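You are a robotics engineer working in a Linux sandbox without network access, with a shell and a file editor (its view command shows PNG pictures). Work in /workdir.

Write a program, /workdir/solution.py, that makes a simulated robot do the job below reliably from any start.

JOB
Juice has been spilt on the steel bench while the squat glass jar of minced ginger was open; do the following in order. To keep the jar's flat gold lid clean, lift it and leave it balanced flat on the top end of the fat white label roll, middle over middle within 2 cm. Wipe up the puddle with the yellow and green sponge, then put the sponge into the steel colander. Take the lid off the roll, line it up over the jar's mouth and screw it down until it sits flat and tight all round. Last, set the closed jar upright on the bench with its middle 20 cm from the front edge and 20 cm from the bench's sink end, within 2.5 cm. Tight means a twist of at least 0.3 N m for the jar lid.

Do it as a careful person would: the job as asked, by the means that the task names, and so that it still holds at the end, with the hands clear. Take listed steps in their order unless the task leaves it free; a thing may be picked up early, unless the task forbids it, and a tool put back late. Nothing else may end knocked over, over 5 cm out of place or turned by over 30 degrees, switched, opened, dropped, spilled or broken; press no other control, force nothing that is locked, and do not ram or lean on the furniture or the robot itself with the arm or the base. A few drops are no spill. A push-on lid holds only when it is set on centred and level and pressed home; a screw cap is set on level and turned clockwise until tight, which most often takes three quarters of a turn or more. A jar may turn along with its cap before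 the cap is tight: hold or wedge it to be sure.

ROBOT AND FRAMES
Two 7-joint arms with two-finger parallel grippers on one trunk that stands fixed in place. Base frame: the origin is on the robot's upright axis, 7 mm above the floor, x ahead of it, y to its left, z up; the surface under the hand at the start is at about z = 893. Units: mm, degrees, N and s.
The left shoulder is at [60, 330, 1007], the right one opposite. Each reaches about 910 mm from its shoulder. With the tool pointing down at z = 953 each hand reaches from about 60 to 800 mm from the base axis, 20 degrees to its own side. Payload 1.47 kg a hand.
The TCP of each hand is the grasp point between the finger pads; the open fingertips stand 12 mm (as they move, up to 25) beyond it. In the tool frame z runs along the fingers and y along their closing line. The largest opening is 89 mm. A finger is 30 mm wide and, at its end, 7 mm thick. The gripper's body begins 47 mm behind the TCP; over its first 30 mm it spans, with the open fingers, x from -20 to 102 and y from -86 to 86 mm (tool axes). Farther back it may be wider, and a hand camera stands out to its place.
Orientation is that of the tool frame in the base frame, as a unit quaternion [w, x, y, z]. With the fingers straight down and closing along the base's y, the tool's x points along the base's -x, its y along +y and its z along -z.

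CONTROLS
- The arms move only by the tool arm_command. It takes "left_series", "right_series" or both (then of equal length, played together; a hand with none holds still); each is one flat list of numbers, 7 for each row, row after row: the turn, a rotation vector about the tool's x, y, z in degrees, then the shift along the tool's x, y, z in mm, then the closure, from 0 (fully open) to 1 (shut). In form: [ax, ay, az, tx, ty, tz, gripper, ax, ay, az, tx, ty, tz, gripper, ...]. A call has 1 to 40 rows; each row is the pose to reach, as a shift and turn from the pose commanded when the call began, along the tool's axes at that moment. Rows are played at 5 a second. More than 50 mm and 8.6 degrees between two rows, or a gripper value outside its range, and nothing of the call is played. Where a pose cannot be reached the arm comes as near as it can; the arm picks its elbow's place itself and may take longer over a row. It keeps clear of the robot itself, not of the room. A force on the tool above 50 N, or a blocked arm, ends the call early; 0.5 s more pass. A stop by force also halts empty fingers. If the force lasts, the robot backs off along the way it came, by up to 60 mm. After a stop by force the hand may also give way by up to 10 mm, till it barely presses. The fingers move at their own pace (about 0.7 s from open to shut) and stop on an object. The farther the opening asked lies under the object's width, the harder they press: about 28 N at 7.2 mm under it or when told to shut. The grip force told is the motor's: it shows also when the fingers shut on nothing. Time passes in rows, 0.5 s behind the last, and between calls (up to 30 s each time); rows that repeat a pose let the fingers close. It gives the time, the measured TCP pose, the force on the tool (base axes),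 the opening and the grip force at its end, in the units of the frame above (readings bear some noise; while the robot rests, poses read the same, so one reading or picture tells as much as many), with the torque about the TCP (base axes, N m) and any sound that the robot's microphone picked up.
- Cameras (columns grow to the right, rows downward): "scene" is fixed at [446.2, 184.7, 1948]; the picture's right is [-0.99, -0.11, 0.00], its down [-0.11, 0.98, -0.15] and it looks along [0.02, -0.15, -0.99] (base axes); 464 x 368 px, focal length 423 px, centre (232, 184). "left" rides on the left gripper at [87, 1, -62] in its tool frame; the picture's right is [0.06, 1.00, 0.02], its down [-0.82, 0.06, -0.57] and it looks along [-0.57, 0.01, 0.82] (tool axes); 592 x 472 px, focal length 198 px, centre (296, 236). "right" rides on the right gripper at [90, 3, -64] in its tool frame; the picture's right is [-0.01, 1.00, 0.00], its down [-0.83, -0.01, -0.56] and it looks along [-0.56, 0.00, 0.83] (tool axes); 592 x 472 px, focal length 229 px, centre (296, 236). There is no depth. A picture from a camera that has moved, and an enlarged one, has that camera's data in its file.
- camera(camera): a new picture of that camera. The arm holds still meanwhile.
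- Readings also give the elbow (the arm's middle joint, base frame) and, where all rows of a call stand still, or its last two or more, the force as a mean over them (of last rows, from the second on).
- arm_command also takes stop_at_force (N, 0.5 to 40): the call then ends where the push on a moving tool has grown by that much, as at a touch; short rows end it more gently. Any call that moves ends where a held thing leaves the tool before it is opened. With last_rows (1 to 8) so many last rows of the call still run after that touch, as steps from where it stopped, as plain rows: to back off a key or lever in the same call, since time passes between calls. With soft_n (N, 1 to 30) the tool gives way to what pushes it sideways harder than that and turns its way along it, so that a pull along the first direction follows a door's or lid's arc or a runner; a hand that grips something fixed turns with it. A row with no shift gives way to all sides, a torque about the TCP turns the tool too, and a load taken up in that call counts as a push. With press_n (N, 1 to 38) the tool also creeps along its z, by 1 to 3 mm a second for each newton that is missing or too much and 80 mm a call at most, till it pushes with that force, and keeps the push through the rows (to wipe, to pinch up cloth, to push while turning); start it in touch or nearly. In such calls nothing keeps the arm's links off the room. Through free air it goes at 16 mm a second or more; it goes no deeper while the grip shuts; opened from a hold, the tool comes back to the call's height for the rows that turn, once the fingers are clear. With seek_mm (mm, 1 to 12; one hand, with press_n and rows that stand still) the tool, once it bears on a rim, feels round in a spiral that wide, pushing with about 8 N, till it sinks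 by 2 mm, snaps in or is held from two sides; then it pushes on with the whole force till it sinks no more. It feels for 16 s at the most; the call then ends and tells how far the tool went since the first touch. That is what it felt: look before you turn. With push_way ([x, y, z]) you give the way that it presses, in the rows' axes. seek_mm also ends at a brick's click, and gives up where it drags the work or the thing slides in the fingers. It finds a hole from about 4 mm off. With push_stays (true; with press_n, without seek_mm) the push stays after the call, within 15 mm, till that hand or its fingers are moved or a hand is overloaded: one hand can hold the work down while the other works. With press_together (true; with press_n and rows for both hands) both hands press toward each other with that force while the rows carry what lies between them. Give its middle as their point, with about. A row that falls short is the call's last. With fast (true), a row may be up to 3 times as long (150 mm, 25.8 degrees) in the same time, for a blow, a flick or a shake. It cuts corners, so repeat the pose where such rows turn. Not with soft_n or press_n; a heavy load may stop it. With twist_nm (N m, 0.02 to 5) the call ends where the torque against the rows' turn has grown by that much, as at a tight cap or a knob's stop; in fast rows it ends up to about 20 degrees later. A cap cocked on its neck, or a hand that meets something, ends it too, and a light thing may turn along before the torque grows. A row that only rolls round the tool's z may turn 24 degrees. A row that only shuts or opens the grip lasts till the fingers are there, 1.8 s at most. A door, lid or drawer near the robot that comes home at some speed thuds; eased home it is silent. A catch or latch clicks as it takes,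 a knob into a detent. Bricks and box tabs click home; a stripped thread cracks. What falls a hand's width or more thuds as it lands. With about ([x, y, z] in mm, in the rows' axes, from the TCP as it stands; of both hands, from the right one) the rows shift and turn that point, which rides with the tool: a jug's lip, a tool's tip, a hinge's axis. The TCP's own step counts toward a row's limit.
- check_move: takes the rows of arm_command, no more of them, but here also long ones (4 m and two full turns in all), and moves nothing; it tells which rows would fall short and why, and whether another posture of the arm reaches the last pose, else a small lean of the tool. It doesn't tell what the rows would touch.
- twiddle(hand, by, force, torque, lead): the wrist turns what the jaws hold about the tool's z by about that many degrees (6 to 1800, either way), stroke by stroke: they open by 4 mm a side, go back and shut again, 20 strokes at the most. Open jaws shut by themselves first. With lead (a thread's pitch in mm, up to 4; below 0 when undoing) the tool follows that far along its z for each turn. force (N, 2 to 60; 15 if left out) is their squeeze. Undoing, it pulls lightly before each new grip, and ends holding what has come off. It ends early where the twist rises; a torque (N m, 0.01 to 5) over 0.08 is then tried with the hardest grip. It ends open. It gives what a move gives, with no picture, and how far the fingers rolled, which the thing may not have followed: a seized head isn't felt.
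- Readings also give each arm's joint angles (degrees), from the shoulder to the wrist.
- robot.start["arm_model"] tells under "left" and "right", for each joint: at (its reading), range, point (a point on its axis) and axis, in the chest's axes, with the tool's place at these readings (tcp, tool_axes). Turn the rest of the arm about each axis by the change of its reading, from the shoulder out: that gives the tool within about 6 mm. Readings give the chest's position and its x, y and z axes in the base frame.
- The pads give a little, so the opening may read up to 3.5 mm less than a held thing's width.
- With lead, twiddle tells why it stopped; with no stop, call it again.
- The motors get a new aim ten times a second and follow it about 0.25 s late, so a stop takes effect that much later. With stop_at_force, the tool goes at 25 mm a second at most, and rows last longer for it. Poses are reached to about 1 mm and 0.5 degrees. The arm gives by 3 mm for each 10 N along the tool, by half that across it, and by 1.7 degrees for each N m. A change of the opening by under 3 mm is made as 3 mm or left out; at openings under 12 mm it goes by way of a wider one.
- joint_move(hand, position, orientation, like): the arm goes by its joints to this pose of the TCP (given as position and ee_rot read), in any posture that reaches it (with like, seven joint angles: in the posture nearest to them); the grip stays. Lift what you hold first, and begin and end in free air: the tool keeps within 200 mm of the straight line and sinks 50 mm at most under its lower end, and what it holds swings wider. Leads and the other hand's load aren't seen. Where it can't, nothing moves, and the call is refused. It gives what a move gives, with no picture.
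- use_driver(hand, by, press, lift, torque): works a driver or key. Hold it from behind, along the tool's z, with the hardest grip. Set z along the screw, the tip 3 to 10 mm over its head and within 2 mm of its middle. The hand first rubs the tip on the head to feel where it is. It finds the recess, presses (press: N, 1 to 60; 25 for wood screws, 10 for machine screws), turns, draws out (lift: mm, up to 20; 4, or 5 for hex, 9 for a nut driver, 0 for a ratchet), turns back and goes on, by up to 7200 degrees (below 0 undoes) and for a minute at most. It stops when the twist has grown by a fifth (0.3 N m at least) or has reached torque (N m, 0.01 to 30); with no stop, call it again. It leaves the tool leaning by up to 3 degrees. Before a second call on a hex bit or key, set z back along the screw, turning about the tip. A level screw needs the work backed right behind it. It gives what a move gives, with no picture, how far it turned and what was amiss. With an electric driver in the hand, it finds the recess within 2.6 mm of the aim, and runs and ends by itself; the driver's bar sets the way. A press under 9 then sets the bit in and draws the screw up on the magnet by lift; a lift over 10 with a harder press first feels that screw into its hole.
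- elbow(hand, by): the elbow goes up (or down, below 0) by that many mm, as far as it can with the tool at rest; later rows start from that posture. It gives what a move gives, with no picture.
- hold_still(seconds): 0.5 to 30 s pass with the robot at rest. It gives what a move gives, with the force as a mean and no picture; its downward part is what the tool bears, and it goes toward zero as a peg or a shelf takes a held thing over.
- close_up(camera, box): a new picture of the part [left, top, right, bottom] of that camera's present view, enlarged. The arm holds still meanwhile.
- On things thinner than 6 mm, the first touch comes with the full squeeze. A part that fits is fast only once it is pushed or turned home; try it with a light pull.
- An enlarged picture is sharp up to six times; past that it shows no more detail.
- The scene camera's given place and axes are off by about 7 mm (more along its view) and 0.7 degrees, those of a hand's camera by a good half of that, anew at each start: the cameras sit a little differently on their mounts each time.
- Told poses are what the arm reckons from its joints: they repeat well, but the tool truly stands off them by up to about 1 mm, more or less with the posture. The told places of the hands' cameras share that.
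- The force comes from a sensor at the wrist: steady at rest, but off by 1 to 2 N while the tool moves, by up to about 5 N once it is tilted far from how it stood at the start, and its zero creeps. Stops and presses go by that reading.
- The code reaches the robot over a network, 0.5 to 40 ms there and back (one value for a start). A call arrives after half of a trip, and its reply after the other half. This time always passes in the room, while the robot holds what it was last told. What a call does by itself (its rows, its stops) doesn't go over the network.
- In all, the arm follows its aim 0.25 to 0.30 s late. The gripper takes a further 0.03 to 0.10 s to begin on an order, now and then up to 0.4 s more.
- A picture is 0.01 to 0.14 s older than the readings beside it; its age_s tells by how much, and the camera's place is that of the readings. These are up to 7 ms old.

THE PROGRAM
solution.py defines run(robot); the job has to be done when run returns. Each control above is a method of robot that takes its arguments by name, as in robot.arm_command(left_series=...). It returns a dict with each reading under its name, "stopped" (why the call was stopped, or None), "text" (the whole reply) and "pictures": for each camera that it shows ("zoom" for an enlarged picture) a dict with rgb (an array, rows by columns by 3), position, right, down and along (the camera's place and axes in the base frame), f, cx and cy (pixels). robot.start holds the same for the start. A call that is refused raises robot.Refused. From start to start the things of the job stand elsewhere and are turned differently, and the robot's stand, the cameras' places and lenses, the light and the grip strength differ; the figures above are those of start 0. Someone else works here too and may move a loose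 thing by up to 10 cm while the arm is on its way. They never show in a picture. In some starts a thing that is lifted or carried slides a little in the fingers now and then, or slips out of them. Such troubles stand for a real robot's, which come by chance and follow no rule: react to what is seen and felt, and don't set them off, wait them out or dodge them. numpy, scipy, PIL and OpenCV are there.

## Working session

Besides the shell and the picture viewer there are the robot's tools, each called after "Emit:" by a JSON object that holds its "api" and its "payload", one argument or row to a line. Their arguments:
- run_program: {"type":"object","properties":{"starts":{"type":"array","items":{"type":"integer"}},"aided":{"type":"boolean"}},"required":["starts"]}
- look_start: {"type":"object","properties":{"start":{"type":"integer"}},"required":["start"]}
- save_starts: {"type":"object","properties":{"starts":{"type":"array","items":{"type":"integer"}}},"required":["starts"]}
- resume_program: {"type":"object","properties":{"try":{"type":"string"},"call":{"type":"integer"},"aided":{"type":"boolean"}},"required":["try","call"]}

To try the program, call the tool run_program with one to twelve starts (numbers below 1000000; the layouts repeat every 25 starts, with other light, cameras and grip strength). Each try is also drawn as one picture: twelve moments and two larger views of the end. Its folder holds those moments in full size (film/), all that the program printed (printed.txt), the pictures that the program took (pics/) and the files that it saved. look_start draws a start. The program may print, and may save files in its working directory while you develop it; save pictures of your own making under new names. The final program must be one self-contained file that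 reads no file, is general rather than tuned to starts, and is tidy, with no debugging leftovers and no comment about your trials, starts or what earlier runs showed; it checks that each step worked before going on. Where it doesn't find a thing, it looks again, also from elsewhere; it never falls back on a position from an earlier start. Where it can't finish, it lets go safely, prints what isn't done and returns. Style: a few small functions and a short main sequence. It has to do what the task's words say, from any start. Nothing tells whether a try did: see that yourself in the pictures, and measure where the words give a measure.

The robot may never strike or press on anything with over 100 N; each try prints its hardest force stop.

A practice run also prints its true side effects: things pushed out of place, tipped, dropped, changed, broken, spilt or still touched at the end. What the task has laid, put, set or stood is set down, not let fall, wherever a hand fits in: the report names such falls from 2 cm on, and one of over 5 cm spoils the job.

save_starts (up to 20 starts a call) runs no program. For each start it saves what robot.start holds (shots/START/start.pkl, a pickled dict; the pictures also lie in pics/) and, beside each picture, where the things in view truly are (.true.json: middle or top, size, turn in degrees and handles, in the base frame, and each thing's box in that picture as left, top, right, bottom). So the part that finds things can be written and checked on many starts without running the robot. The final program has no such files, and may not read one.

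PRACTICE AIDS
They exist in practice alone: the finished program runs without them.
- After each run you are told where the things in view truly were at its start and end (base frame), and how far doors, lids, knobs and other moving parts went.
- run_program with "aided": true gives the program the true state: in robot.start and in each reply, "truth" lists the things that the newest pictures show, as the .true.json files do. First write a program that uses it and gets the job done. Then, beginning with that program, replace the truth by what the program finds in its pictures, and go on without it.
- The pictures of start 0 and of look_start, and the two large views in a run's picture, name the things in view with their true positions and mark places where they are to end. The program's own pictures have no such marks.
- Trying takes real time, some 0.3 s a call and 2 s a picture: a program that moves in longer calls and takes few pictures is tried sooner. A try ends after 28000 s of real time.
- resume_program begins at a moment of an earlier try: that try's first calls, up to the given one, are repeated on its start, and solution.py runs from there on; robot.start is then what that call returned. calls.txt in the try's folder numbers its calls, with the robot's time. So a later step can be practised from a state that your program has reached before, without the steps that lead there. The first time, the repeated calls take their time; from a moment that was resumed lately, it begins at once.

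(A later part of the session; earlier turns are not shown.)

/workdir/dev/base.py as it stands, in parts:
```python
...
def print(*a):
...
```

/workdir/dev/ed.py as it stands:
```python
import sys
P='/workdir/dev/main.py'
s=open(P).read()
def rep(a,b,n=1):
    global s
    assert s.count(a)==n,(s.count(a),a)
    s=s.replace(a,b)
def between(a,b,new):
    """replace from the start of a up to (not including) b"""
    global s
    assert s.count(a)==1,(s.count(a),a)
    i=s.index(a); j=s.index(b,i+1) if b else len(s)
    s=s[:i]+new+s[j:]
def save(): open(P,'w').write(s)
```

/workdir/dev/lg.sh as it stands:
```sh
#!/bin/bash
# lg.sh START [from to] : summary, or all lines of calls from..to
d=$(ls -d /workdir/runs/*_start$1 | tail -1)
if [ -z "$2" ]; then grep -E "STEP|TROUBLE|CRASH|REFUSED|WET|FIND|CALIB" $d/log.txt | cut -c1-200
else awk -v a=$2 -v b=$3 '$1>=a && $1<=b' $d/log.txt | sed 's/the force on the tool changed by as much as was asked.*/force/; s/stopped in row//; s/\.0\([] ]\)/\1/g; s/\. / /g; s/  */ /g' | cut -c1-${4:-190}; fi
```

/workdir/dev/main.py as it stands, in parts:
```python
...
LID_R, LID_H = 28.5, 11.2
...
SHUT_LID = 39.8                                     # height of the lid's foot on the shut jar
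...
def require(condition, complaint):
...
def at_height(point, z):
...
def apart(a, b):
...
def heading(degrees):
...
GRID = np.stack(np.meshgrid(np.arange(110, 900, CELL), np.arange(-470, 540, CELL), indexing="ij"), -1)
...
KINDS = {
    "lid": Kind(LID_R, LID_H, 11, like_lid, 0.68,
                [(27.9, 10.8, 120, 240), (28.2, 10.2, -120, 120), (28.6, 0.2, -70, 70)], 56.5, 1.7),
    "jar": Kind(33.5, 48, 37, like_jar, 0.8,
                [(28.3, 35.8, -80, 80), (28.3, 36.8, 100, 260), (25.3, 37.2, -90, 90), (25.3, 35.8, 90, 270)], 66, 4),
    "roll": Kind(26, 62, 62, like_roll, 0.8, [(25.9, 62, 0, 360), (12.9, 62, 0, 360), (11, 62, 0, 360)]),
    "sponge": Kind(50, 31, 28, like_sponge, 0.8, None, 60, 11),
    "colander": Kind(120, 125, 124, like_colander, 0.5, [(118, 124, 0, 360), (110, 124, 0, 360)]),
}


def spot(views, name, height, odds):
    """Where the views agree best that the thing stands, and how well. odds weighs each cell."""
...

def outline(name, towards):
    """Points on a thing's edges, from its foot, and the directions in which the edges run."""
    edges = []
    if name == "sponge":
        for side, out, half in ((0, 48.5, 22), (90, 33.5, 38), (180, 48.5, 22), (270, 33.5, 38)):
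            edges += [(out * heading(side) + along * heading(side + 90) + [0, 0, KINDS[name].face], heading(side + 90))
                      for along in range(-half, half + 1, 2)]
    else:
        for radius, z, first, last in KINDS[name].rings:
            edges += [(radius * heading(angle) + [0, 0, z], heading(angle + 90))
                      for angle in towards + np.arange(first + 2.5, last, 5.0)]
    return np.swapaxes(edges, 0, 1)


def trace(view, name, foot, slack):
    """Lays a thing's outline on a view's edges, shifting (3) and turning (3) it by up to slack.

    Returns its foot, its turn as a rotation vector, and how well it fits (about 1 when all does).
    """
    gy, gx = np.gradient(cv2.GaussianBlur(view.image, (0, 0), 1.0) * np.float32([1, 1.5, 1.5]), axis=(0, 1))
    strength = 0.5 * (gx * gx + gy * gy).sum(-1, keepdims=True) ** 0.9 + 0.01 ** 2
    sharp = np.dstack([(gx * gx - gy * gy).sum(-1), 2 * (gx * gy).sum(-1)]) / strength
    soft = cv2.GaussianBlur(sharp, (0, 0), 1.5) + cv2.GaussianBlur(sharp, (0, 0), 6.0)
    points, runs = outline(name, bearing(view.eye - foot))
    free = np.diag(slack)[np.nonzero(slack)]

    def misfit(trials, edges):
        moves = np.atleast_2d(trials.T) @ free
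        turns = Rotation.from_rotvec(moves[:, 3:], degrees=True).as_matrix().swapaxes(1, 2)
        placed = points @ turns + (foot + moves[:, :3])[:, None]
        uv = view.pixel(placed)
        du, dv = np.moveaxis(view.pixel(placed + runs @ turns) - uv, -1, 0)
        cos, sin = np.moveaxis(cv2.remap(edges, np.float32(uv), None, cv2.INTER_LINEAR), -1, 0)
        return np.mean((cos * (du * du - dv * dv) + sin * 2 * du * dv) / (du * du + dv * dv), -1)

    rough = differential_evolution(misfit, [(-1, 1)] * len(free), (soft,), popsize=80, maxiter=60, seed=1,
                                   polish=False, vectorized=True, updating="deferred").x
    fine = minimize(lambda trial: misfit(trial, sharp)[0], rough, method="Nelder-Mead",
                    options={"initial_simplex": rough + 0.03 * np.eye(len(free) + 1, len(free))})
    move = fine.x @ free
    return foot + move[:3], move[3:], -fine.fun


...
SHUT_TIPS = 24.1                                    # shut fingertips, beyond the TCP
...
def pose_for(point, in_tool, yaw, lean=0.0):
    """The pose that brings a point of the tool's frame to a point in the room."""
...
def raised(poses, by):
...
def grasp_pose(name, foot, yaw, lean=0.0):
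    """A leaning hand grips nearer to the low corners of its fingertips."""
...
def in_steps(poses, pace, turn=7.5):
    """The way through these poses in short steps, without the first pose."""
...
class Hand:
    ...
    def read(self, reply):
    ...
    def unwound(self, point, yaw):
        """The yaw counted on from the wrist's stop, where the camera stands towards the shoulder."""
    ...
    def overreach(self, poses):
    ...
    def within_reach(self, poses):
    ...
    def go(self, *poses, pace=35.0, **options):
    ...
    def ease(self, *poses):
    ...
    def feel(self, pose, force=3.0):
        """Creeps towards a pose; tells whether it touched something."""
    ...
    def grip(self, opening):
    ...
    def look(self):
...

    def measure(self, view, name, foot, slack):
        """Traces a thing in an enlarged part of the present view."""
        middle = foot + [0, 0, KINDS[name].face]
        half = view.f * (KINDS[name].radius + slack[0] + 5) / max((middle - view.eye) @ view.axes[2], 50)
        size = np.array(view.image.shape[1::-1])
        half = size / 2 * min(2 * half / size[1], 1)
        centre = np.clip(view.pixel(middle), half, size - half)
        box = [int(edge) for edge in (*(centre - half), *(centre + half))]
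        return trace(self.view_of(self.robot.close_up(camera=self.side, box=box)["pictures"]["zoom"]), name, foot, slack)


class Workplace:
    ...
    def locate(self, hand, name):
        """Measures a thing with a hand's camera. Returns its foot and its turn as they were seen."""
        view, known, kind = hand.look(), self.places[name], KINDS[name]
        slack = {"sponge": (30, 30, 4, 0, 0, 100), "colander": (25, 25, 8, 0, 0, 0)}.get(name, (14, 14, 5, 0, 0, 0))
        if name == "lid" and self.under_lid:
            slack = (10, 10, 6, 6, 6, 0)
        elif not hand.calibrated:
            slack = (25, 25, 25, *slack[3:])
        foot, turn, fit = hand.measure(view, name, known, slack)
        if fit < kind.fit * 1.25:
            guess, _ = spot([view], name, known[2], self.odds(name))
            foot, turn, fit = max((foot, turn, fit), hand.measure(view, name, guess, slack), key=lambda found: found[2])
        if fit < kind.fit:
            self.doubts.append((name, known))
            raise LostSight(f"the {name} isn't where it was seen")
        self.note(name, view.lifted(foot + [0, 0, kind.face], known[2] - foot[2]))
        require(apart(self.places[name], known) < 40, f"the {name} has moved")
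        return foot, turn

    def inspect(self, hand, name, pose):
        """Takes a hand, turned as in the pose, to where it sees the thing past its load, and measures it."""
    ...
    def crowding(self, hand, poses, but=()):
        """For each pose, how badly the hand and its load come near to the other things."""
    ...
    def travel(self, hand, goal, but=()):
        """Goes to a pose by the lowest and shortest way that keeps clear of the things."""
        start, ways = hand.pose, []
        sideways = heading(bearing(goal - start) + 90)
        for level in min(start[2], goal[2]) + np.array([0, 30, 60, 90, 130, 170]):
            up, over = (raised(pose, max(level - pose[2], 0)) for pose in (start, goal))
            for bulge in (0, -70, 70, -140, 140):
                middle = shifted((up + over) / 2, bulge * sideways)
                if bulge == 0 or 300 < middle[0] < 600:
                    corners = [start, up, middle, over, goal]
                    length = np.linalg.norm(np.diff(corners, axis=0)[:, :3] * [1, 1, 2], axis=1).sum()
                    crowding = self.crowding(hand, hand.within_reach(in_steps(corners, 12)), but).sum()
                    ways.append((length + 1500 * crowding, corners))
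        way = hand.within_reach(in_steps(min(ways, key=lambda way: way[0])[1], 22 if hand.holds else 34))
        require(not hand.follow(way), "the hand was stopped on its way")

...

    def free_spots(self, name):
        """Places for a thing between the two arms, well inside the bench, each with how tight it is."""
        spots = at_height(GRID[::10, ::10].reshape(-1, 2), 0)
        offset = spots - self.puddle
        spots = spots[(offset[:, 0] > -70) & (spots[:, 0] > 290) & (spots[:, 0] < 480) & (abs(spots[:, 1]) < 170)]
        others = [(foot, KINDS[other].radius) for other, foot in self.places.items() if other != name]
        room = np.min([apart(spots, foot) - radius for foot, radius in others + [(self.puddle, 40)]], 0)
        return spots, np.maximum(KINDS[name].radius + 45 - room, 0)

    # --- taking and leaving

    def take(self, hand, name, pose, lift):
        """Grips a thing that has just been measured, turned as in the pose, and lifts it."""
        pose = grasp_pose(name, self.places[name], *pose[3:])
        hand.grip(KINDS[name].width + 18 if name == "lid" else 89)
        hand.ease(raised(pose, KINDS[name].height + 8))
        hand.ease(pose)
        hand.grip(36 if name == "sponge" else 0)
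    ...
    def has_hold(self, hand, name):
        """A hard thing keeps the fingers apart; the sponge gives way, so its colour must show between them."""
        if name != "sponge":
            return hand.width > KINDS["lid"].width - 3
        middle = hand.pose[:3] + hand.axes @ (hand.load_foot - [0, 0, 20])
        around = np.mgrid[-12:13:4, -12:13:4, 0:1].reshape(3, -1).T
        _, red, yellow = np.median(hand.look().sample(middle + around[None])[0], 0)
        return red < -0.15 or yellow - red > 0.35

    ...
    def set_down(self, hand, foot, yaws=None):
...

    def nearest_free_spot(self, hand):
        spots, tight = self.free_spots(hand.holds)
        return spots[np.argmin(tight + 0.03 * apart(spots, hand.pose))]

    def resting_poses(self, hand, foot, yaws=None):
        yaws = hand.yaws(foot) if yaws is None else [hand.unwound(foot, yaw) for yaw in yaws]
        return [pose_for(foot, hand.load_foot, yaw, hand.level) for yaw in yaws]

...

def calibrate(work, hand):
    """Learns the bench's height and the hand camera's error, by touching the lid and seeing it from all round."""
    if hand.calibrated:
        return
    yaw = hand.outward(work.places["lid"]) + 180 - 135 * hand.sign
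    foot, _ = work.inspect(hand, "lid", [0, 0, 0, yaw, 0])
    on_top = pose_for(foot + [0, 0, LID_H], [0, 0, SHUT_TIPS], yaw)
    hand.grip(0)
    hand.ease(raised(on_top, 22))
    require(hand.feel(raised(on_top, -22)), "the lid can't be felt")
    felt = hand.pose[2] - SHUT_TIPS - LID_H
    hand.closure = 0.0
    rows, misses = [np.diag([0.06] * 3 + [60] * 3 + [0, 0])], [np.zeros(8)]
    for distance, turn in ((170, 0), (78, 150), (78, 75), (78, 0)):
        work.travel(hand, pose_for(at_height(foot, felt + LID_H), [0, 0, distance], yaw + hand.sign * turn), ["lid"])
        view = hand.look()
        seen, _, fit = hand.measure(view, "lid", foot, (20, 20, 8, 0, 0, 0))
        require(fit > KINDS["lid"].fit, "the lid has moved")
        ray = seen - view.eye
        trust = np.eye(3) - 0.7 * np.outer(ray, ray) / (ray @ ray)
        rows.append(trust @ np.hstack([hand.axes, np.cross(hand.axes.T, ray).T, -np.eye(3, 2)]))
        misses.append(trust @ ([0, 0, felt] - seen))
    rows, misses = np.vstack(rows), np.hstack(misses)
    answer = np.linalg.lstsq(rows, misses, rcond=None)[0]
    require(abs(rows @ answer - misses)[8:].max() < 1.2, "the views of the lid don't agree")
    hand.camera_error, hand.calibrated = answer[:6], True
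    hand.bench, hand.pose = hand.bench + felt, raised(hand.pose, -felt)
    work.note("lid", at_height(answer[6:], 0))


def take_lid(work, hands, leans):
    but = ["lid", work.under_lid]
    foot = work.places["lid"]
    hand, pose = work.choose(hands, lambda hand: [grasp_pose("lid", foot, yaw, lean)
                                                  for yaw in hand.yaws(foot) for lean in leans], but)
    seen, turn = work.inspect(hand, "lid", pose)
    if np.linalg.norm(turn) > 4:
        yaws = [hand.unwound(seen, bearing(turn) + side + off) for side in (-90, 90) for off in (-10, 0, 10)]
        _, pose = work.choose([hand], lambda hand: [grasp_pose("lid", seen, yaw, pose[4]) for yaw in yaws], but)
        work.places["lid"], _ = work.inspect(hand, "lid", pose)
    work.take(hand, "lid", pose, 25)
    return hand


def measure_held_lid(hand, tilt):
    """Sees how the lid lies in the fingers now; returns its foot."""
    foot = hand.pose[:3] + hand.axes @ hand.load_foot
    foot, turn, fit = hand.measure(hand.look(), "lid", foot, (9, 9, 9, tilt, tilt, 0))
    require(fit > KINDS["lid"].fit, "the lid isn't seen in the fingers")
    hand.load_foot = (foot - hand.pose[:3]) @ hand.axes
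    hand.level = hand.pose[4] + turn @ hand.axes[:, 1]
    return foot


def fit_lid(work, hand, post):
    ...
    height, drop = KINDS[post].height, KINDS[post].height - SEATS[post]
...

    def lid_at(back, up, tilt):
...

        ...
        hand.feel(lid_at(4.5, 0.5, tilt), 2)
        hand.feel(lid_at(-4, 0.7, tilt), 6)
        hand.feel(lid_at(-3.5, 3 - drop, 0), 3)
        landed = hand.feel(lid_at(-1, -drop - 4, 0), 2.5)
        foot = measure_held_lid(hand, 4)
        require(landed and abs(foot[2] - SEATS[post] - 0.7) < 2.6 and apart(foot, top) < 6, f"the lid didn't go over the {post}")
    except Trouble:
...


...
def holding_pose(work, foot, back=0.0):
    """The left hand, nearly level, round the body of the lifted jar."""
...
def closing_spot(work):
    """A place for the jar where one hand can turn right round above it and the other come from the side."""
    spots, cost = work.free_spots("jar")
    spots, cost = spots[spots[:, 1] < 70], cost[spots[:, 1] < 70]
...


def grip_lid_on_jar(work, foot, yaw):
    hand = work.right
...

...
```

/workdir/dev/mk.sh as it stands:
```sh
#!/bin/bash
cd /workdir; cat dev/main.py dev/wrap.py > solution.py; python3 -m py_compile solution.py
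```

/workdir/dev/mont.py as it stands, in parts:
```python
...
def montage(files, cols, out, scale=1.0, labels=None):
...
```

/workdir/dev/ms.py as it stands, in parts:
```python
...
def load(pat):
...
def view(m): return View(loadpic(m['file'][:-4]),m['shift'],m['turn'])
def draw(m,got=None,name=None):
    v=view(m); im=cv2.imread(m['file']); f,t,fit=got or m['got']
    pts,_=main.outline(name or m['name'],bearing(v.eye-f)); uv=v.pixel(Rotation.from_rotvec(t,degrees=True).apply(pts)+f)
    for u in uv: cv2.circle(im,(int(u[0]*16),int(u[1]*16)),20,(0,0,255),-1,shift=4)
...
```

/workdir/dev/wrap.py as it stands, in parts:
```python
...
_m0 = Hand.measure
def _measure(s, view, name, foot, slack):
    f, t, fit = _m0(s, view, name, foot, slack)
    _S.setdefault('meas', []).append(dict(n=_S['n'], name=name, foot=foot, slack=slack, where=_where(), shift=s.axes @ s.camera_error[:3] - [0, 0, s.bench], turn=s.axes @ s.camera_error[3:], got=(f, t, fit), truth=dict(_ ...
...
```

Emit:
{"api": "run_program", "payload": {
  "starts": [3,4,5,6,7,8,9,10],
  "aided": true
}}

```text
start 3: the program ran to its end; ended at 403 s after 270 calls; force stops 0; side effects: none; picture: runs/020_start3/film.png
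truly, at the start (base frame, mm): jar lid middle [313.0, 32.0, 907.0], turned -131.0 degrees; full label roll middle [490.0, 214.0, 932.0], turned -74.0 degrees; sponge middle [496.0, -170.0, 918.0]; colander middle [680.0, 244.0, 964.0], turned -92.0 degrees; ginger jar middle [405.0, 335.0, 925.0], turned 8.0 degrees; packing bench top [645.0, 487.0, 902.0], turned -95.0 degrees
truly, at the end (base frame, mm): jar lid middle [360.0, -105.0, 947.0], turned -23.0 degrees; full label roll middle [493.0, 215.0, 932.0], turned -75.0 degrees; sponge middle [678.0, 244.0, 940.0]; colander middle [680.0, 244.0, 964.0], turned -92.0 degrees; ginger jar middle [360.0, -105.0, 925.0], turned -42.0 degrees; packing bench top [645.0, 487.0, 902.0], turned -95.0 degrees; strawberry middle [570.0, 523.0, 921.0], turned -49.0 degrees; returned clamshell lid middle [616.0, 539.0, 971.0], turned to -0.0 degrees (shut 0.0, open 150.0); strawberry middle [591.0, 490.0, 919.0], turned 134.0 degrees; mouldy strawberry middle [588.0, 552.0, 918.0], turned 128.0 degrees
truly, parts that move: returned clamshell lid turns from 0 (shut) to 150 (open) degrees: -0 at the start, -0 to -0 on the way, -0 at the end; spray bottle trigger turns from 0 (shut) to 20 (open) degrees: -0 at the start, -0 to -0 on the way, -0 at the end
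270 calls; troubles ["75:the lid didn't go over the roll"]

start 4: the program ran to its end; ended at 408 s after 268 calls; force stops 0; side effects: none; picture: runs/020_start4/film.png
truly, at the start (base frame, mm): jar lid middle [372.0, -28.0, 909.0], turned -139.0 degrees; full label roll middle [533.0, -187.0, 934.0], turned 40.0 degrees; sponge middle [406.0, -282.0, 919.0]; colander middle [709.0, 216.0, 966.0], turned -77.0 degrees; ginger jar middle [524.0, 11.0, 927.0], turned -111.0 degrees; packing bench top [653.0, 452.0, 903.0], turned -89.0 degrees
truly, at the end (base frame, mm): jar lid middle [436.0, -170.0, 949.0], turned -52.0 degrees; full label roll middle [534.0, -186.0, 934.0], turned 41.0 degrees; sponge middle [708.0, 217.0, 941.0]; colander middle [709.0, 216.0, 966.0], turned -77.0 degrees; ginger jar middle [436.0, -170.0, 927.0], turned -132.0 degrees; packing bench top [653.0, 452.0, 903.0], turned -89.0 degrees; returned clamshell lid middle [599.0, 484.0, 973.0], turned to -0.0 degrees (shut 0.0, open 150.0); mouldy strawberry middle [571.0, 472.0, 920.0], turned 174.0 degrees; strawberry middle [579.0, 440.0, 923.0], turned -2.0 degrees; strawberry middle [582.0, 536.0, 924.0], turned -1.0 degrees; returned clamshell middle [599.0, 484.0, 929.0], turned -91.0 degrees; strawberry middle [617.0, 432.0, 922.0], turned -180.0 degrees
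truly, parts that move: returned clamshell lid turns from 0 (shut) to 150 (open) degrees: -0 at the start, -0 to -0 on the way, -0 at the end
268 calls; troubles []

start 5: the program ran to its end; ended at 256 s after 210 calls; force stops 0; side effects: sponge was laid on the spill, not wiped over it; picture: runs/020_start5/film.png
truly, at the start (base frame, mm): jar lid middle [292.0, 62.0, 897.0], turned -43.0 degrees; full label roll middle [596.0, 51.0, 922.0], turned 169.0 degrees; sponge middle [260.0, -171.0, 908.0]; colander middle [630.0, 290.0, 954.0], turned -98.0 degrees; ginger jar middle [228.0, 369.0, 915.0], turned -176.0 degrees; packing bench top [577.0, 530.0, 892.0], turned -90.0 degrees
truly, at the end (base frame, mm): jar lid middle [471.0, 69.0, 897.0], turned 49.0 degrees; full label roll middle [625.0, 74.0, 922.0], turned 169.0 degrees; sponge middle [260.0, -171.0, 908.0]; colander middle [630.0, 290.0, 954.0], turned -98.0 degrees; ginger jar middle [228.0, 369.0, 915.0], turned -176.0 degrees; packing bench top [577.0, 530.0, 892.0], turned -90.0 degrees; strawberry middle [488.0, 538.0, 910.0], turned -59.0 degrees; returned clamshell lid middle [536.0, 546.0, 961.0], turned to -0.0 degrees (shut 0.0, open 150.0); strawberry middle [503.0, 502.0, 909.0], turned 124.0 degrees; mouldy strawberry middle [511.0, 563.0, 908.0], turned 118.0 degrees; returned clamshell middle [536.0, 546.0, 917.0], turned -148.0 degrees; strawberry middle [554.0, 527.0, 911.0], turned -58.0 degrees; strawberry middle [570.0, 588.0, 910.0], turned -57.0 degrees; strawberry middle [582.0, 555.0, 910.0], turned 121.0 degrees
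truly, parts that move: returned clamshell lid turns from 0 (shut) to 150 (open) degrees: -0 at the start, -0 to -0 on the way, -0 at the end; spray bottle trigger turns from 0 (shut) to 20 (open) degrees: -0 at the start, -0 to -0 on the way, -0 at the end
Stopped, as the lid didn't go over the roll. Not done: resting the lid on the roll; wiping up the puddle; putting the sponge into the colander; finding the jar's place; bringing the jar between the hands; screwing the lid on tight; setting the jar in its place
210 calls; troubles ['63:the hand was stopped on its way', "96:the lid didn't go over the roll", "114:the lid didn't go over the roll", "132:the lid didn't go over the roll", "150:the lid didn't go over the roll", "168:the lid didn't go over the roll", "186:the lid didn't go over the roll", "204:the lid didn't go over the roll"]

start 6: the program ran to its end; ended at 401 s after 271 calls; force stops 0; side effects: none; picture: runs/020_start6/film.png
truly, at the start (base frame, mm): jar lid middle [370.0, -31.0, 911.0], turned -84.0 degrees; full label roll middle [503.0, 175.0, 937.0], turned 57.0 degrees; sponge middle [461.0, -230.0, 922.0]; colander middle [719.0, 219.0, 968.0], turned -104.0 degrees; ginger jar middle [266.0, 61.0, 930.0], turned 36.0 degrees; packing bench top [657.0, 459.0, 906.0], turned -89.0 degrees
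truly, at the end (base frame, mm): jar lid middle [435.0, -160.0, 952.0], turned 3.0 degrees; full label roll middle [505.0, 177.0, 937.0], turned 57.0 degrees; sponge middle [716.0, 221.0, 944.0]; colander middle [719.0, 219.0, 968.0], turned -104.0 degrees; ginger jar middle [435.0, -160.0, 930.0], turned 36.0 degrees; packing bench top [657.0, 459.0, 906.0], turned -89.0 degrees; stirring paddle middle [418.0, 701.0, 910.0], turned -103.0 degrees
truly, parts that move: returned clamshell lid turns from 0 (shut) to 150 (open) degrees: -0 at the start, -0 to -0 on the way, -0 at the end
271 calls; troubles []

start 7: the program ran to its end; ended at 426 s after 274 calls; force stops 0; side effects: none; picture: runs/020_start7/film.png
truly, at the start (base frame, mm): jar lid middle [339.0, 20.0, 911.0], turned -88.0 degrees; full label roll middle [522.0, 76.0, 937.0], turned -107.0 degrees; sponge middle [283.0, -200.0, 922.0]; colander middle [668.0, 326.0, 968.0], turned -65.0 degrees; ginger jar middle [453.0, 391.0, 930.0], turned 35.0 degrees; packing bench top [575.0, 541.0, 906.0], turned -84.0 degrees
truly, at the end (base frame, mm): jar lid middle [415.0, -98.0, 952.0], turned 17.0 degrees; full label roll middle [523.0, 76.0, 937.0], turned -109.0 degrees; sponge middle [666.0, 326.0, 944.0]; colander middle [668.0, 326.0, 968.0], turned -65.0 degrees; ginger jar middle [415.0, -98.0, 930.0], turned 4.0 degrees; packing bench top [575.0, 541.0, 906.0], turned -84.0 degrees; strawberry middle [474.0, 555.0, 925.0], turned -51.0 degrees; returned clamshell lid middle [521.0, 569.0, 975.0], turned to -0.0 degrees (shut 0.0, open 150.0); strawberry middle [493.0, 521.0, 923.0], turned 131.0 degrees; mouldy strawberry middle [493.0, 583.0, 923.0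], turned 125.0 degrees; returned clamshell middle [521.0, 569.0, 932.0], turned -140.0 degrees; strawberry middle [541.0, 553.0, 924.0], turned -50.0 degrees; strawberry middle [549.0, 616.0, 926.0], turned -50.0 degrees; strawberry middle [565.0, 584.0, 925.0], turned 128.0 degrees
truly, parts that move: returned clamshell lid turns from 0 (shut) to 150 (open) degrees: -0 at the start, -0 to -0 on the way, -0 at the end
274 calls; troubles ['144:the fingers missed the jar']

start 8: the program ran to its end; ended at 415 s after 270 calls; force stops 0; side effects: none; picture: runs/020_start8/film.png
truly, at the start (base frame, mm): jar lid middle [341.0, 66.0, 914.0], turned -77.0 degrees; full label roll middle [696.0, 1.0, 940.0], turned 165.0 degrees; sponge middle [493.0, -214.0, 925.0]; colander middle [693.0, 310.0, 971.0], turned -104.0 degrees; ginger jar middle [528.0, -33.0, 933.0], turned -112.0 degrees; packing bench top [617.0, 544.0, 909.0], turned -88.0 degrees
truly, at the end (base frame, mm): jar lid middle [413.0, -79.0, 955.0], turned 6.0 degrees; full label roll middle [696.0, 1.0, 940.0], turned 165.0 degrees; sponge middle [690.0, 311.0, 947.0]; colander middle [693.0, 310.0, 971.0], turned -104.0 degrees; ginger jar middle [413.0, -79.0, 933.0], turned -106.0 degrees; packing bench top [617.0, 544.0, 909.0], turned -88.0 degrees; strawberry middle [573.0, 593.0, 928.0], turned 2.0 degrees; returned clamshell lid middle [590.0, 639.0, 978.0], turned to -0.0 degrees (shut 0.0, open 150.0)
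truly, parts that move: returned clamshell lid turns from 0 (shut) to 150 (open) degrees: -0 at the start, -0 to -0 on the way, -0 at the end; spray bottle trigger turns from 0 (shut) to 20 (open) degrees: -0 at the start, -0 to -0 on the way, -0 at the end
270 calls; troubles []

start 9: the program ran to its end; ended at 414 s after 289 calls; force stops 0; side effects: none; picture: runs/020_start9/film.png
truly, at the start (base frame, mm): jar lid middle [304.0, 44.0, 914.0], turned -73.0 degrees; full label roll middle [538.0, -40.0, 939.0], turned 70.0 degrees; sponge middle [287.0, -263.0, 925.0]; colander middle [577.0, 215.0, 971.0], turned 101.0 degrees; ginger jar middle [217.0, 92.0, 932.0], turned 136.0 degrees; packing bench top [617.0, 501.0, 908.0], turned -92.0 degrees
truly, at the end (base frame, mm): jar lid middle [364.0, -106.0, 954.0], turned -43.0 degrees; full label roll middle [542.0, -41.0, 939.0], turned 72.0 degrees; sponge middle [575.0, 215.0, 947.0]; colander middle [577.0, 215.0, 971.0], turned 101.0 degrees; ginger jar middle [364.0, -106.0, 932.0], turned 114.0 degrees; packing bench top [617.0, 501.0, 908.0], turned -92.0 degrees; strawberry middle [525.0, 513.0, 927.0], turned -48.0 degrees; returned clamshell lid middle [571.0, 530.0, 978.0], turned to -0.0 degrees (shut 0.0, open 150.0); strawberry middle [547.0, 480.0, 927.0], turned 135.0 degrees; mouldy strawberry middle [543.0, 542.0, 925.0], turned 130.0 degrees; returned clamshell middle [571.0, 530.0, 934.0], turned -136.0 degrees; strawberry middle [592.0, 515.0, 928.0], turned -46.0 degrees
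truly, parts that move: returned clamshell lid turns from 0 (shut) to 150 (open) degrees: -0 at the start, -0 to -0 on the way, -0 at the end; spray bottle trigger turns from 0 (shut) to 20 (open) degrees: -0 at the start, -0 to -0 on the way, -0 at the end
289 calls; troubles ["75:the lid didn't go over the roll", "93:the lid didn't go over the roll"]

start 10: the program ran to its end; ended at 448 s after 306 calls; force stops 0; side effects: none; picture: runs/020_start10/film.png
truly, at the start (base frame, mm): jar lid middle [348.0, 55.0, 898.0], turned -137.0 degrees; full label roll middle [629.0, 112.0, 924.0], turned -58.0 degrees; sponge middle [673.0, -245.0, 909.0]; colander middle [670.0, 302.0, 955.0], turned -80.0 degrees; ginger jar middle [237.0, 150.0, 917.0], turned -169.0 degrees; packing bench top [615.0, 533.0, 893.0], turned -88.0 degrees
truly, at the end (base frame, mm): jar lid middle [414.0, -93.0, 939.0], turned -56.0 degrees; full label roll middle [631.0, 116.0, 924.0], turned -54.0 degrees; sponge middle [670.0, 302.0, 931.0]; colander middle [670.0, 302.0, 955.0], turned -80.0 degrees; ginger jar middle [414.0, -93.0, 917.0], turned -178.0 degrees; packing bench top [615.0, 533.0, 893.0], turned -88.0 degrees; strawberry middle [572.0, 590.0, 912.0], turned -10.0 degrees; returned clamshell lid middle [598.0, 631.0, 962.0], turned to -0.0 degrees (shut 0.0, open 150.0)
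truly, parts that move: returned clamshell lid turns from 0 (shut) to 150 (open) degrees: -0 at the start, -0 to -0 on the way, -0 at the end; spray bottle trigger turns from 0 (shut) to 20 (open) degrees: -0 at the start, -0 to -0 on the way, -0 at the end; soap dispenser pump slides from 0 (shut) to 13 (open) mm: -0 at the start, -0 to -0 on the way, -0 at the end
306 calls; troubles ["75:the lid didn't go over the roll", "93:the lid didn't go over the roll"]
```

```bash
cd /workdir && dev/lg.sh 5 63 63 220; dev/lg.sh 5 76 97 150; echo; dev/lg.sh 9 57 76 150 | grep -v take/;  dev/lg.sh 9 83 93 150; dev/lg.sh 9 101 111 150; echo; dev/lg.sh 7 138 146 150
```

```text
 63 93 l lid_on_roll/fit_lid/inspect/travel [538.9 52.4 151.8 24.7 -0.1] F [ 0.1 -0.1 0.3] Tz 0.00 w 0 14 (left hand): the held thing left the tool; the comma ['heard: thud']
 63 93 TROUBLE the hand was stopped on its way oll/fit_lid/inspect/travel/require
 76 111 l id_on_roll/take_lid/inspect/travel [463.7 104.7 100.1 15.2 -0.5] F [-0.1 -0.1 0 ] Tz -0.01 w 88.8
 78 111 SEE l lid [456 103.8 1 ] [0 0 0.] 1.09 err [163 49.8 2 ] tilt 0 yaw -43.0
 79 112 l est_lid_on_roll/take_lid/take/grip [463.6 104.6 100.5 15.2 -0.5] F [-0.2 0 -0.2] Tz 0.00 w 74.8
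 80 115 l _lid_on_roll/take_lid/take/ease/go [456.7 103.3 41.7 15.2 0.2] F [-0.3 0.1 0.1] Tz -0.01 w 74.8
 81 117 l _lid_on_roll/take_lid/take/ease/go [456.7 104.6 23.5 15.1 0.3] F [-0.2 0.3 0.4] Tz 0.00 w 74.8
 82 118 l est_lid_on_roll/take_lid/take/grip [456.7 104.6 24.4 14.7 0.3] F [-0.3 0.4 0.1] Tz -0.01 w 55.9
 83 120 l rest_lid_on_roll/take_lid/take/go [456.1 103.9 48 15.3 -0.3] F [-0.2 -0.3 -0.1] Tz -0.01 w 55.9
 84 123 l lid_on_roll/fit_lid/inspect/travel [597.8 53.8 180 46.8 0.1] F [ 0 0.4 -0.3] Tz -0.01 w 55.9
 86 123 SEE l roll [595.5 50.4 0.7] [0 0 0.] 1.28 err [-0.5 -0.6 1.7] tilt 0 yaw 169.0
 88 123 SEE l lid [598.3 54.1 155.1] [-0.9 -1.1 0 ] 1.12 err [0.3 0.1 0.1] tilt 180 yaw 102.0
 89 125 l rest_lid_on_roll/fit_lid/go [588.7 44.1 117.3 47.2 12.3] F [0 0.3 0.3] Tz 0.00 w 55.9
 90 126 l rest_lid_on_roll/fit_lid/ease/go [588.2 42.8 95.4 47.2 12.2] F [ 0 -0.5 0 ] Tz 0.02 w 55.6
 91 128 l rest_lid_on_roll/fit_lid/feel [588.6 42.4 89.8 47.2 12.2] F [-0.2 0.1 0.1] Tz 0.01 w 55.6 6 (left hand): the force on the tool changed by as
 92 130 l rest_lid_on_roll/fit_lid/feel [593.2 48 90.1 47.3 11.9] F [ 0.4 -0.2 2.2] Tz 0.01 w 55.6 7 (left hand): the force on the tool changed by as 
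 93 132 l rest_lid_on_roll/fit_lid/feel [593.2 47.5 89.4 46.8 10.1] F [ 0.6 -0.3 1.7] Tz 0.01 w 55.6 3 (left hand): the force on the tool changed by a
 94 133 l rest_lid_on_roll/fit_lid/feel [592.5 47.7 88.4 46.7 7.8] F [-0.3 0.2 0.5] Tz 0.00 w 55.6 3 (left hand): the force on the tool changed by as 
 96 133 SEE l lid [595.5 50.4 63.7] [ 3.9 -5.4 0 ] 1.12 err [1.5 1.4 4.7] tilt 174 yaw 98.0
 96 133 TROUBLE the lid didn't go over the roll rest_lid_on_roll/fit_lid/require
 97 135 l rest_lid_on_roll/fit_lid/go [592.3 46.7 118.3 46.9 7.7] F [0.1 0.2 0.2] Tz 0.00 w 55.6

 57 79 SEE r lid [303.7 37.3 -0.4] [0 0 0.] 1.22 err [-0.3 -0.7 -0.4] tilt 0 yaw -72.0
 63 91 r lid_on_roll/fit_lid/inspect/travel [553.3 -49.4 180.1 345.1 0 ] F [-0.4 0.1 0.3] Tz -0.01 w 56.8
 65 91 SEE r roll [537.5 -40 -0.6] [0 0 0.] 1.32 err [-0.5 0 -0.6] tilt 0 yaw 70.0
 67 91 SEE r lid [553.6 -49.5 156.5] [0.1 0.2 0 ] 1.25 err [ 0.6 -0.5 -0.5] tilt 0 yaw -84.0
 68 93 r rest_lid_on_roll/fit_lid/go [528.1 -37.3 115.2 345.1 12.7] F [-0.3 0.1 0.3] Tz 0.01 w 56.8
 69 95 r rest_lid_on_roll/fit_lid/ease/go [527.2 -37.3 94.4 345.1 12.3] F [0.1 0.6 0.3] Tz -0.01 w 56.8
 70 96 r rest_lid_on_roll/fit_lid/feel [527.5 -37.6 85.3 345.1 12.6] F [-0.3 0.2 0.3] Tz -0.01 w 56.8
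 71 98 r rest_lid_on_roll/fit_lid/feel [536.5 -39.3 86.2 345.1 12.6] F [-0.6 0 0.3] Tz 0.00 w 56.8
 72 100 r rest_lid_on_roll/fit_lid/feel [538.5 -40.2 84.3 345.4 4.5] F [-0.5 0.1 0.9] Tz -0.01 w 56.8 6 (right hand): the force on the tool changed by
 73 101 r rest_lid_on_roll/fit_lid/feel [537.8 -40.3 84.4 345.4 3.3] F [-0.1 0.1 0.8] Tz 0.00 w 56.8 2 (right hand): the force on the tool changed by 
 75 101 SEE r lid [539.3 -41 61.2] [-0.3 -3.1 0 ] 1.21 err [0.3 0 1.2] tilt 3 yaw -84.0
 75 101 TROUBLE the lid didn't go over the roll rest_lid_on_roll/fit_lid/require
 76 103 r rest_lid_on_roll/fit_lid/go [537.3 -40.4 114.3 345.4 3.1] F [-0.3 0.1 0 ] Tz 0.00 w 56.8
 83 109 SEE r roll [540 -41.2 -0.6] [0 0 0.] 1.30 err [-0 -0.2 -0.6] tilt 0 yaw 70.0
 85 109 SEE r lid [545.8 -42.4 156.3] [-0.1 -0.4 0 ] 1.26 err [ 0.8 -0.4 -0.7] tilt 1 yaw -84.0
 86 110 r rest_lid_on_roll/fit_lid/go [529 -37.5 114.8 346.6 12 ] F [-0.5 0 -0.1] Tz 0.01 w 56.8
 87 112 r rest_lid_on_roll/fit_lid/ease/go [531 -39.1 95.7 346.1 12.4] F [-0.2 0.1 0.4] Tz 0.00 w 56.8
 88 114 r rest_lid_on_roll/fit_lid/feel [530 -38.2 85.2 346.1 12.4] F [-0.2 0 0.2] Tz 0.00 w 56.8
 89 116 r rest_lid_on_roll/fit_lid/feel [537.9 -40.8 86.5 346.7 12.4] F [-0.4 0.2 0.2] Tz 0.00 w 56.8
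 90 117 r rest_lid_on_roll/fit_lid/feel [541.5 -40.6 83.7 346.3 3.6] F [0 0.2 0.1] Tz -0.01 w 56.8 6 (right hand): the force on the tool changed by as
 91 118 r rest_lid_on_roll/fit_lid/feel [539.7 -40.5 83.5 346.3 2.8] F [-0.2 0.1 0 ] Tz -0.01 w 56.8 3 (right hand): the force on the tool changed by 
 93 118 SEE r lid [541.3 -41.2 60.3] [-0.6 -3.1 0 ] 1.23 err [ 1.3 -0.2 1.3] tilt 3 yaw -83.0
 93 118 TROUBLE the lid didn't go over the roll rest_lid_on_roll/fit_lid/require
101 126 SEE r roll [539.9 -40.8 -0.6] [0 0 0.] 1.31 err [-1.1 0.2 -0.6] tilt 0 yaw 72.0
103 126 SEE r lid [547.8 -43.4 157 ] [-0.1 -0.4 0 ] 1.25 err [-0.2 -0.4 -1 ] tilt 1 yaw -84.0
104 128 r rest_lid_on_roll/fit_lid/go [530.3 -38.2 115 346.3 12 ] F [-0.4 0 0 ] Tz 0.00 w 56.8
105 129 r rest_lid_on_roll/fit_lid/ease/go [530.1 -37.9 94 346.1 11.9] F [-0.3 0.1 0.2] Tz 0.00 w 56.8
106 131 r rest_lid_on_roll/fit_lid/feel [530.5 -38.6 85 346.1 11.9] F [-0.1 0 0.1] Tz 0.00 w 56.8
107 133 r rest_lid_on_roll/fit_lid/feel [539.1 -39.9 85.8 345.9 11.7] F [-0.5 0 0.3] Tz 0.00 w 56.8
108 135 r rest_lid_on_roll/fit_lid/feel [541.6 -41 83.9 345.9 3.1] F [-0.2 -0.2 0.1] Tz 0.00 w 56.8 7 (right hand): the force on the tool changed by a
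109 137 r rest_lid_on_roll/fit_lid/feel [541.6 -40.3 77.7 345.9 0.3] F [-0.2 0.1 0.3] Tz 0.00 w 56.8 8 (right hand): the force on the tool changed by 
111 137 SEE r lid [542.3 -40.7 54.4] [ 0.1 -0.9 0 ] 1.21 err [ 0.3 -0.7 0.4] tilt 1 yaw -84.0

138 228 l bring_jar_near/inspect/travel [461.6 380.2 127.3 307.9 -0.2] F [-0.7 0.2 -0.6] Tz 0.00 w 74.3
140 228 SEE l jar [452.6 391.9 0.5] [0 0 0.] 1.29 err [-0.4 0.9 0.5] tilt 0 yaw 35.0
141 229 l bring_jar_near/take/grip [461.5 380.4 127.3 307.8 -0.2] F [-0.2 0.1 -0.1] Tz -0.01 w 88.8
142 231 l bring_jar_near/take/ease/go [452.4 391.4 81.5 308.4 0.4] F [ 0.3 -0.1 -0.4] Tz 0.00 w 88.8
143 234 l bring_jar_near/take/ease/go [453 391.4 25.3 307.8 -0.2] F [0 0.2 0 ] Tz 0.00 w 88.8
144 236 l bring_jar_near/take/grip [452.9 391.4 25.3 307.8 -0.2] F [-0.3 0.3 -0.1] Tz 0.00 w 0.0
144 236 TROUBLE the fingers missed the jar bring_jar_near/take/require
145 237 l recover [452.9 391.4 25.3 307.8 -0.2] F [-0.1 0.2 0.2] Tz 0.00 w 0.0
146 238 l recover/grip [453 391.5 25.4 307.8 -0.2] F [-0.2 0.1 0.1] Tz 0.00 w 88.8
```

```bash
cd /workdir && cat > /tmp/a.py <<'E'
import sys; sys.path.insert(0,'/workdir/dev')
from ms import *
M=[m for m in load('020_start5') if m['n'] in (78,88,96)]+[m for m in load('020_start9') if m['n'] in (75,93,111)]
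montage([draw(m) for m in M],3,'/workdir/view/lj.png',0.8,[f"{m['run']} {m['n']} {m['got'][0][2]:.1f} {m['got'][1][:2]}" for m in M])
E
python3 /tmp/a.py
```

```text
(no output)
```

View /workdir/view/lj.png

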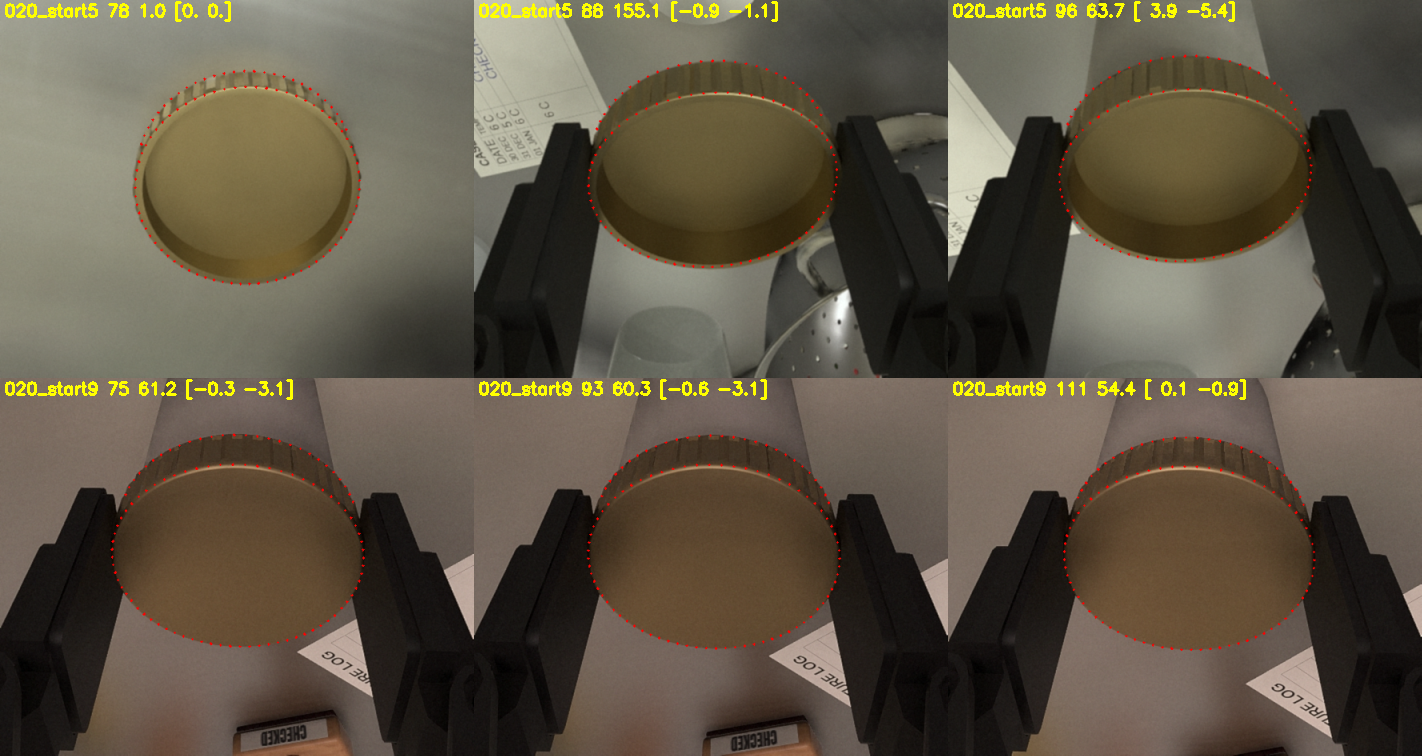

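```bash
cd /workdir && cat > /tmp/e.py <<'E'
import sys; sys.path.insert(0,'/workdir/dev')
from ed import *
# trace and measure take a Kind
rep('def outline(name, towards):','def outline(kind, towards):')
rep('''    if name == "sponge":
        for side''','''    if kind.rings is None:
        for side''')
rep('[0, 0, KINDS[name].face], heading(side + 90))','[0, 0, kind.face], heading(side + 90))')
rep('in KINDS[name].rings:','in kind.rings:')
rep('def trace(view, name, foot, slack):','def trace(view, kind, foot, slack):')
rep('outline(name, bearing','outline(kind, bearing')
rep('def measure(self, view, name, foot, slack):','def measure(self, view, kind, foot, slack):')
rep('''        middle = foot + [0, 0, KINDS[name].face]
        half = view.f * (KINDS[name].radius''','''        middle = foot + [0, 0, kind.face]
        half = view.f * (kind.radius''')
rep('["zoom"]), name, foot, slack)','["zoom"]), kind, foot, slack)')
rep('hand.measure(view, name,','hand.measure(view, kind,',2)
rep('hand.measure(view, "lid",','hand.measure(view, LID,')
rep('.look(), "lid",','.look(), LID,',2)
rep('KINDS["lid"].','LID.',5)
rep('''(110, 124, 0, 360)]),
}
''','''(110, 124, 0, 360)]),
}
LID = KINDS["lid"]
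HOLLOW = LID._replace(height=2.9, rings=[(26.2, 2.0, 115, 245)])   # the floor that an upturned lid shows
''')
between('    def free_spots(','    # --- taking','''    def room(self, points, name):
        """The gap that a thing would leave at these points, to the other things and to the puddle."""
        others = [(foot, KINDS[other].radius) for other, foot in self.places.items() if other != name]
        return np.min([apart(points, foot) - radius for foot, radius in others + [(self.puddle, 40)]], 0) - KINDS[name].radius

    def free_spot(self, name, cost):
        """A free place for a thing, between the arms and well inside the bench, that costs least."""
        spots = at_height(GRID[::10, ::10].reshape(-1, 2), 0)
        spots = spots[(spots[:, 0] > max(self.puddle[0] - 70, 290)) & (spots[:, 0] < 480) & (abs(spots[:, 1]) < 170)]
        return min(spots, key=lambda foot: max(45 - self.room(foot, name), 0) + cost(foot))

    def working_spot(self, hand, name, poses_at):
        """A free place that leaves a hand room for these poses, also where it comes from its own side."""
        def cost(foot):
            poses = np.array(poses_at(foot))
            return (100 * self.crowding(hand, poses, [name]).max() + hand.overreach(poses).max()
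                    + 0.05 * apart(foot, (340, 20 * hand.sign)) + 1000 * (hand.sign * foot[1] >= 70))

        return self.free_spot(name, cost)

''')
between('    def nearest_free_spot','    def resting_poses','''    def nearest_free_spot(self, hand):
        return self.free_spot(hand.holds, lambda foot: 0.03 * apart(foot, hand.pose))

''')
between('''                    crowding = self.crowding(hand, hand.within_reach(in_steps(corners''','        way = hand.within','''                    poses = hand.within_reach(in_steps(corners, 12))
                    over_things = (self.room(poses, hand.holds) < 0).sum() if hand.holds else 0
                    ways.append((length + 1500 * self.crowding(hand, poses, but).sum() + 15 * over_things, corners))
''')
between('''    spots, cost = work.free_spots("jar")''','def grip_lid_on_jar','''    def poses_at(foot):
        return ([holding_pose(work, foot, back) for back in (0, 35, 70)]
                + [grasp_pose("lid", at_height(foot, SHUT_LID), yaw) for yaw in range(0, 360, 30)])

    return work.working_spot(work.left, "jar", poses_at)


''')
rep('''def calibrate(work, hand):''','''def is_upturned(hand, foot):
    return hand.measure(hand.look(), HOLLOW, foot, (1, 1, 0, 0, 0, 0))[2] > 1.0


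def turn_lid_over(work, hand):
    """Rights the upturned lid that a hand holds, in two quarter turns; in between it stands on its edge."""
    def pose(foot, height, corner, lean):
        return pose_for(at_height(foot, height), [corner, 0, 18.6], hand.unwound(foot, 80 * hand.sign), lean)

    foot = work.working_spot(hand, "lid", lambda foot: [pose(foot, 10, 0, lean) for lean in (-55, -25, 0, 37)])
    work.set_down(hand, foot)
    work.inspect(hand, "lid", pose(foot, 0, 0, 0))
    foot = work.places["lid"]
    hand.grip(68)
    work.travel(hand, pose(foot, 40, -12, -55))
    for before, after, corner, lean in ((LID_H / 2, LID_R, -12, 37), (LID_R, LID_H / 2, 11, 35)):
        hand.ease(pose(foot, before, corner, -55))
        hand.grip(0)
        require(work.has_hold(hand, "lid"), "the fingers missed the lid")
        hand.go(pose(foot, 42, corner, -55), pose(foot, 42, corner, lean), pace=10)
        hand.feel(pose(foot, after - 6, corner, lean), 2)
        hand.grip(68)
    hand.go(raised(hand.pose, 30))


def calibrate(work, hand):''')
rep('''    on_top = pose_for(foot + [0, 0, LID_H], [0, 0, SHUT_TIPS], yaw)''','''    top = (HOLLOW if is_upturned(hand, foot) else LID).height
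    on_top = pose_for(foot + [0, 0, top], [0, 0, SHUT_TIPS], yaw)''')
rep('hand.pose[2] - SHUT_TIPS - LID_H','hand.pose[2] - SHUT_TIPS - top')
rep('''    work.take(hand, "lid", pose, 25)
''','''    upturned = is_upturned(hand, seen)
    work.take(hand, "lid", pose, 25)
    if upturned:
        turn_lid_over(work, hand)
    require(not upturned, "the lid lay upside down")
''')
between('        hand.feel(lid_at(-4, 0.7, tilt), 6)','        foot = measure_held_lid','''        hand.feel(lid_at(-1.5, 0.5, 8), 6)
        hand.feel(lid_at(-7, -3, 0), 4)
        landed = hand.feel(lid_at(-6, -drop - 4, 0), 3)
''')
rep('apart(foot, top) < 6','apart(foot, top) < 11')
save()
E
python3 /tmp/e.py && python3 - <<'E'
p='/workdir/dev/wrap.py'; s=open(p).read()
s=s.replace("def _measure(s, view, name, foot, slack):\n    f, t, fit = _m0(s, view, name, foot, slack)","def _measure(s, view, kind, foot, slack):\n    f, t, fit = _m0(s, view, kind, foot, slack); name = next((k for k in KINDS if KINDS[k] is kind), 'hollow')")
s=s.replace("_N = {","_N = {'hollow': 'jar lid', ")
open(p,'w').write(s)
p='/workdir/dev/ms.py'; s=open(p).read()
s=s.replace("N={","N={'hollow':'jar lid',").replace("main.outline(name or m['name'],","main.outline(name or KINDS.get(m['name'],HOLLOW),")
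open(p,'w').write(s)
E
cat > /tmp/a.py <<'E'
import sys; sys.path.insert(0,'/workdir/dev')
from ms import *
M=[m for m in load('020_start*')+load('019_start*') if m['name']=='lid' and m['got'][2]>0.7]
up=[];dn=[]
for m in M[::2]+[m for m in M if m['run']=='020_start5' and m['n']==78]:
    f,t,fit=trace(view(m),HOLLOW,m['got'][0],(1,1,0,0,0,0))
    if m['run']=='020_start5' and m['n']>70: up.append((round(fit,2),round(float(np.linalg.norm(f-m['got'][0])),1)))
    else: dn.append((round(fit,2),round(float(np.linalg.norm(f-m['got'][0])),1),m['run'],m['n']))
print(np.array(up).tolist()); print(len(dn),[(float(a),b,c,d) for a,b,c,d in sorted(dn)[-10:]])
E
python3 /tmp/a.py
```

```text
[[1.06, 0.7], [1.02, 0.9], [1.07, 1.2], [1.12, 1.4], [1.06, 2.0], [1.09, 1.2], [0.37, 1.2], [1.09, 0.2]]
148 [(0.14, 1.4, '020_start6', 39), (0.15, 0.1, '020_start7', 205), (0.15, 1.3, '019_start0', 39), (0.16, 1.3, '019_start2', 20), (0.16, 1.4, '019_start11', 20), (0.17, 1.5, '020_start7', 39), (0.17, 1.7, '020_start10', 111), (0.18, 1.2, '019_start1', 288), (0.18, 1.2, '020_start8', 39), (0.2, 0.9, '020_start9', 39)]
```

```bash
cd /workdir && sed -i 's/(1, 1, 0, 0, 0, 0))\[2\] > 1.0/(1, 1, 0, 0, 0, 0))[2] > 0.6/' dev/main.py && dev/mk.sh
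```

```text
(no output)
```

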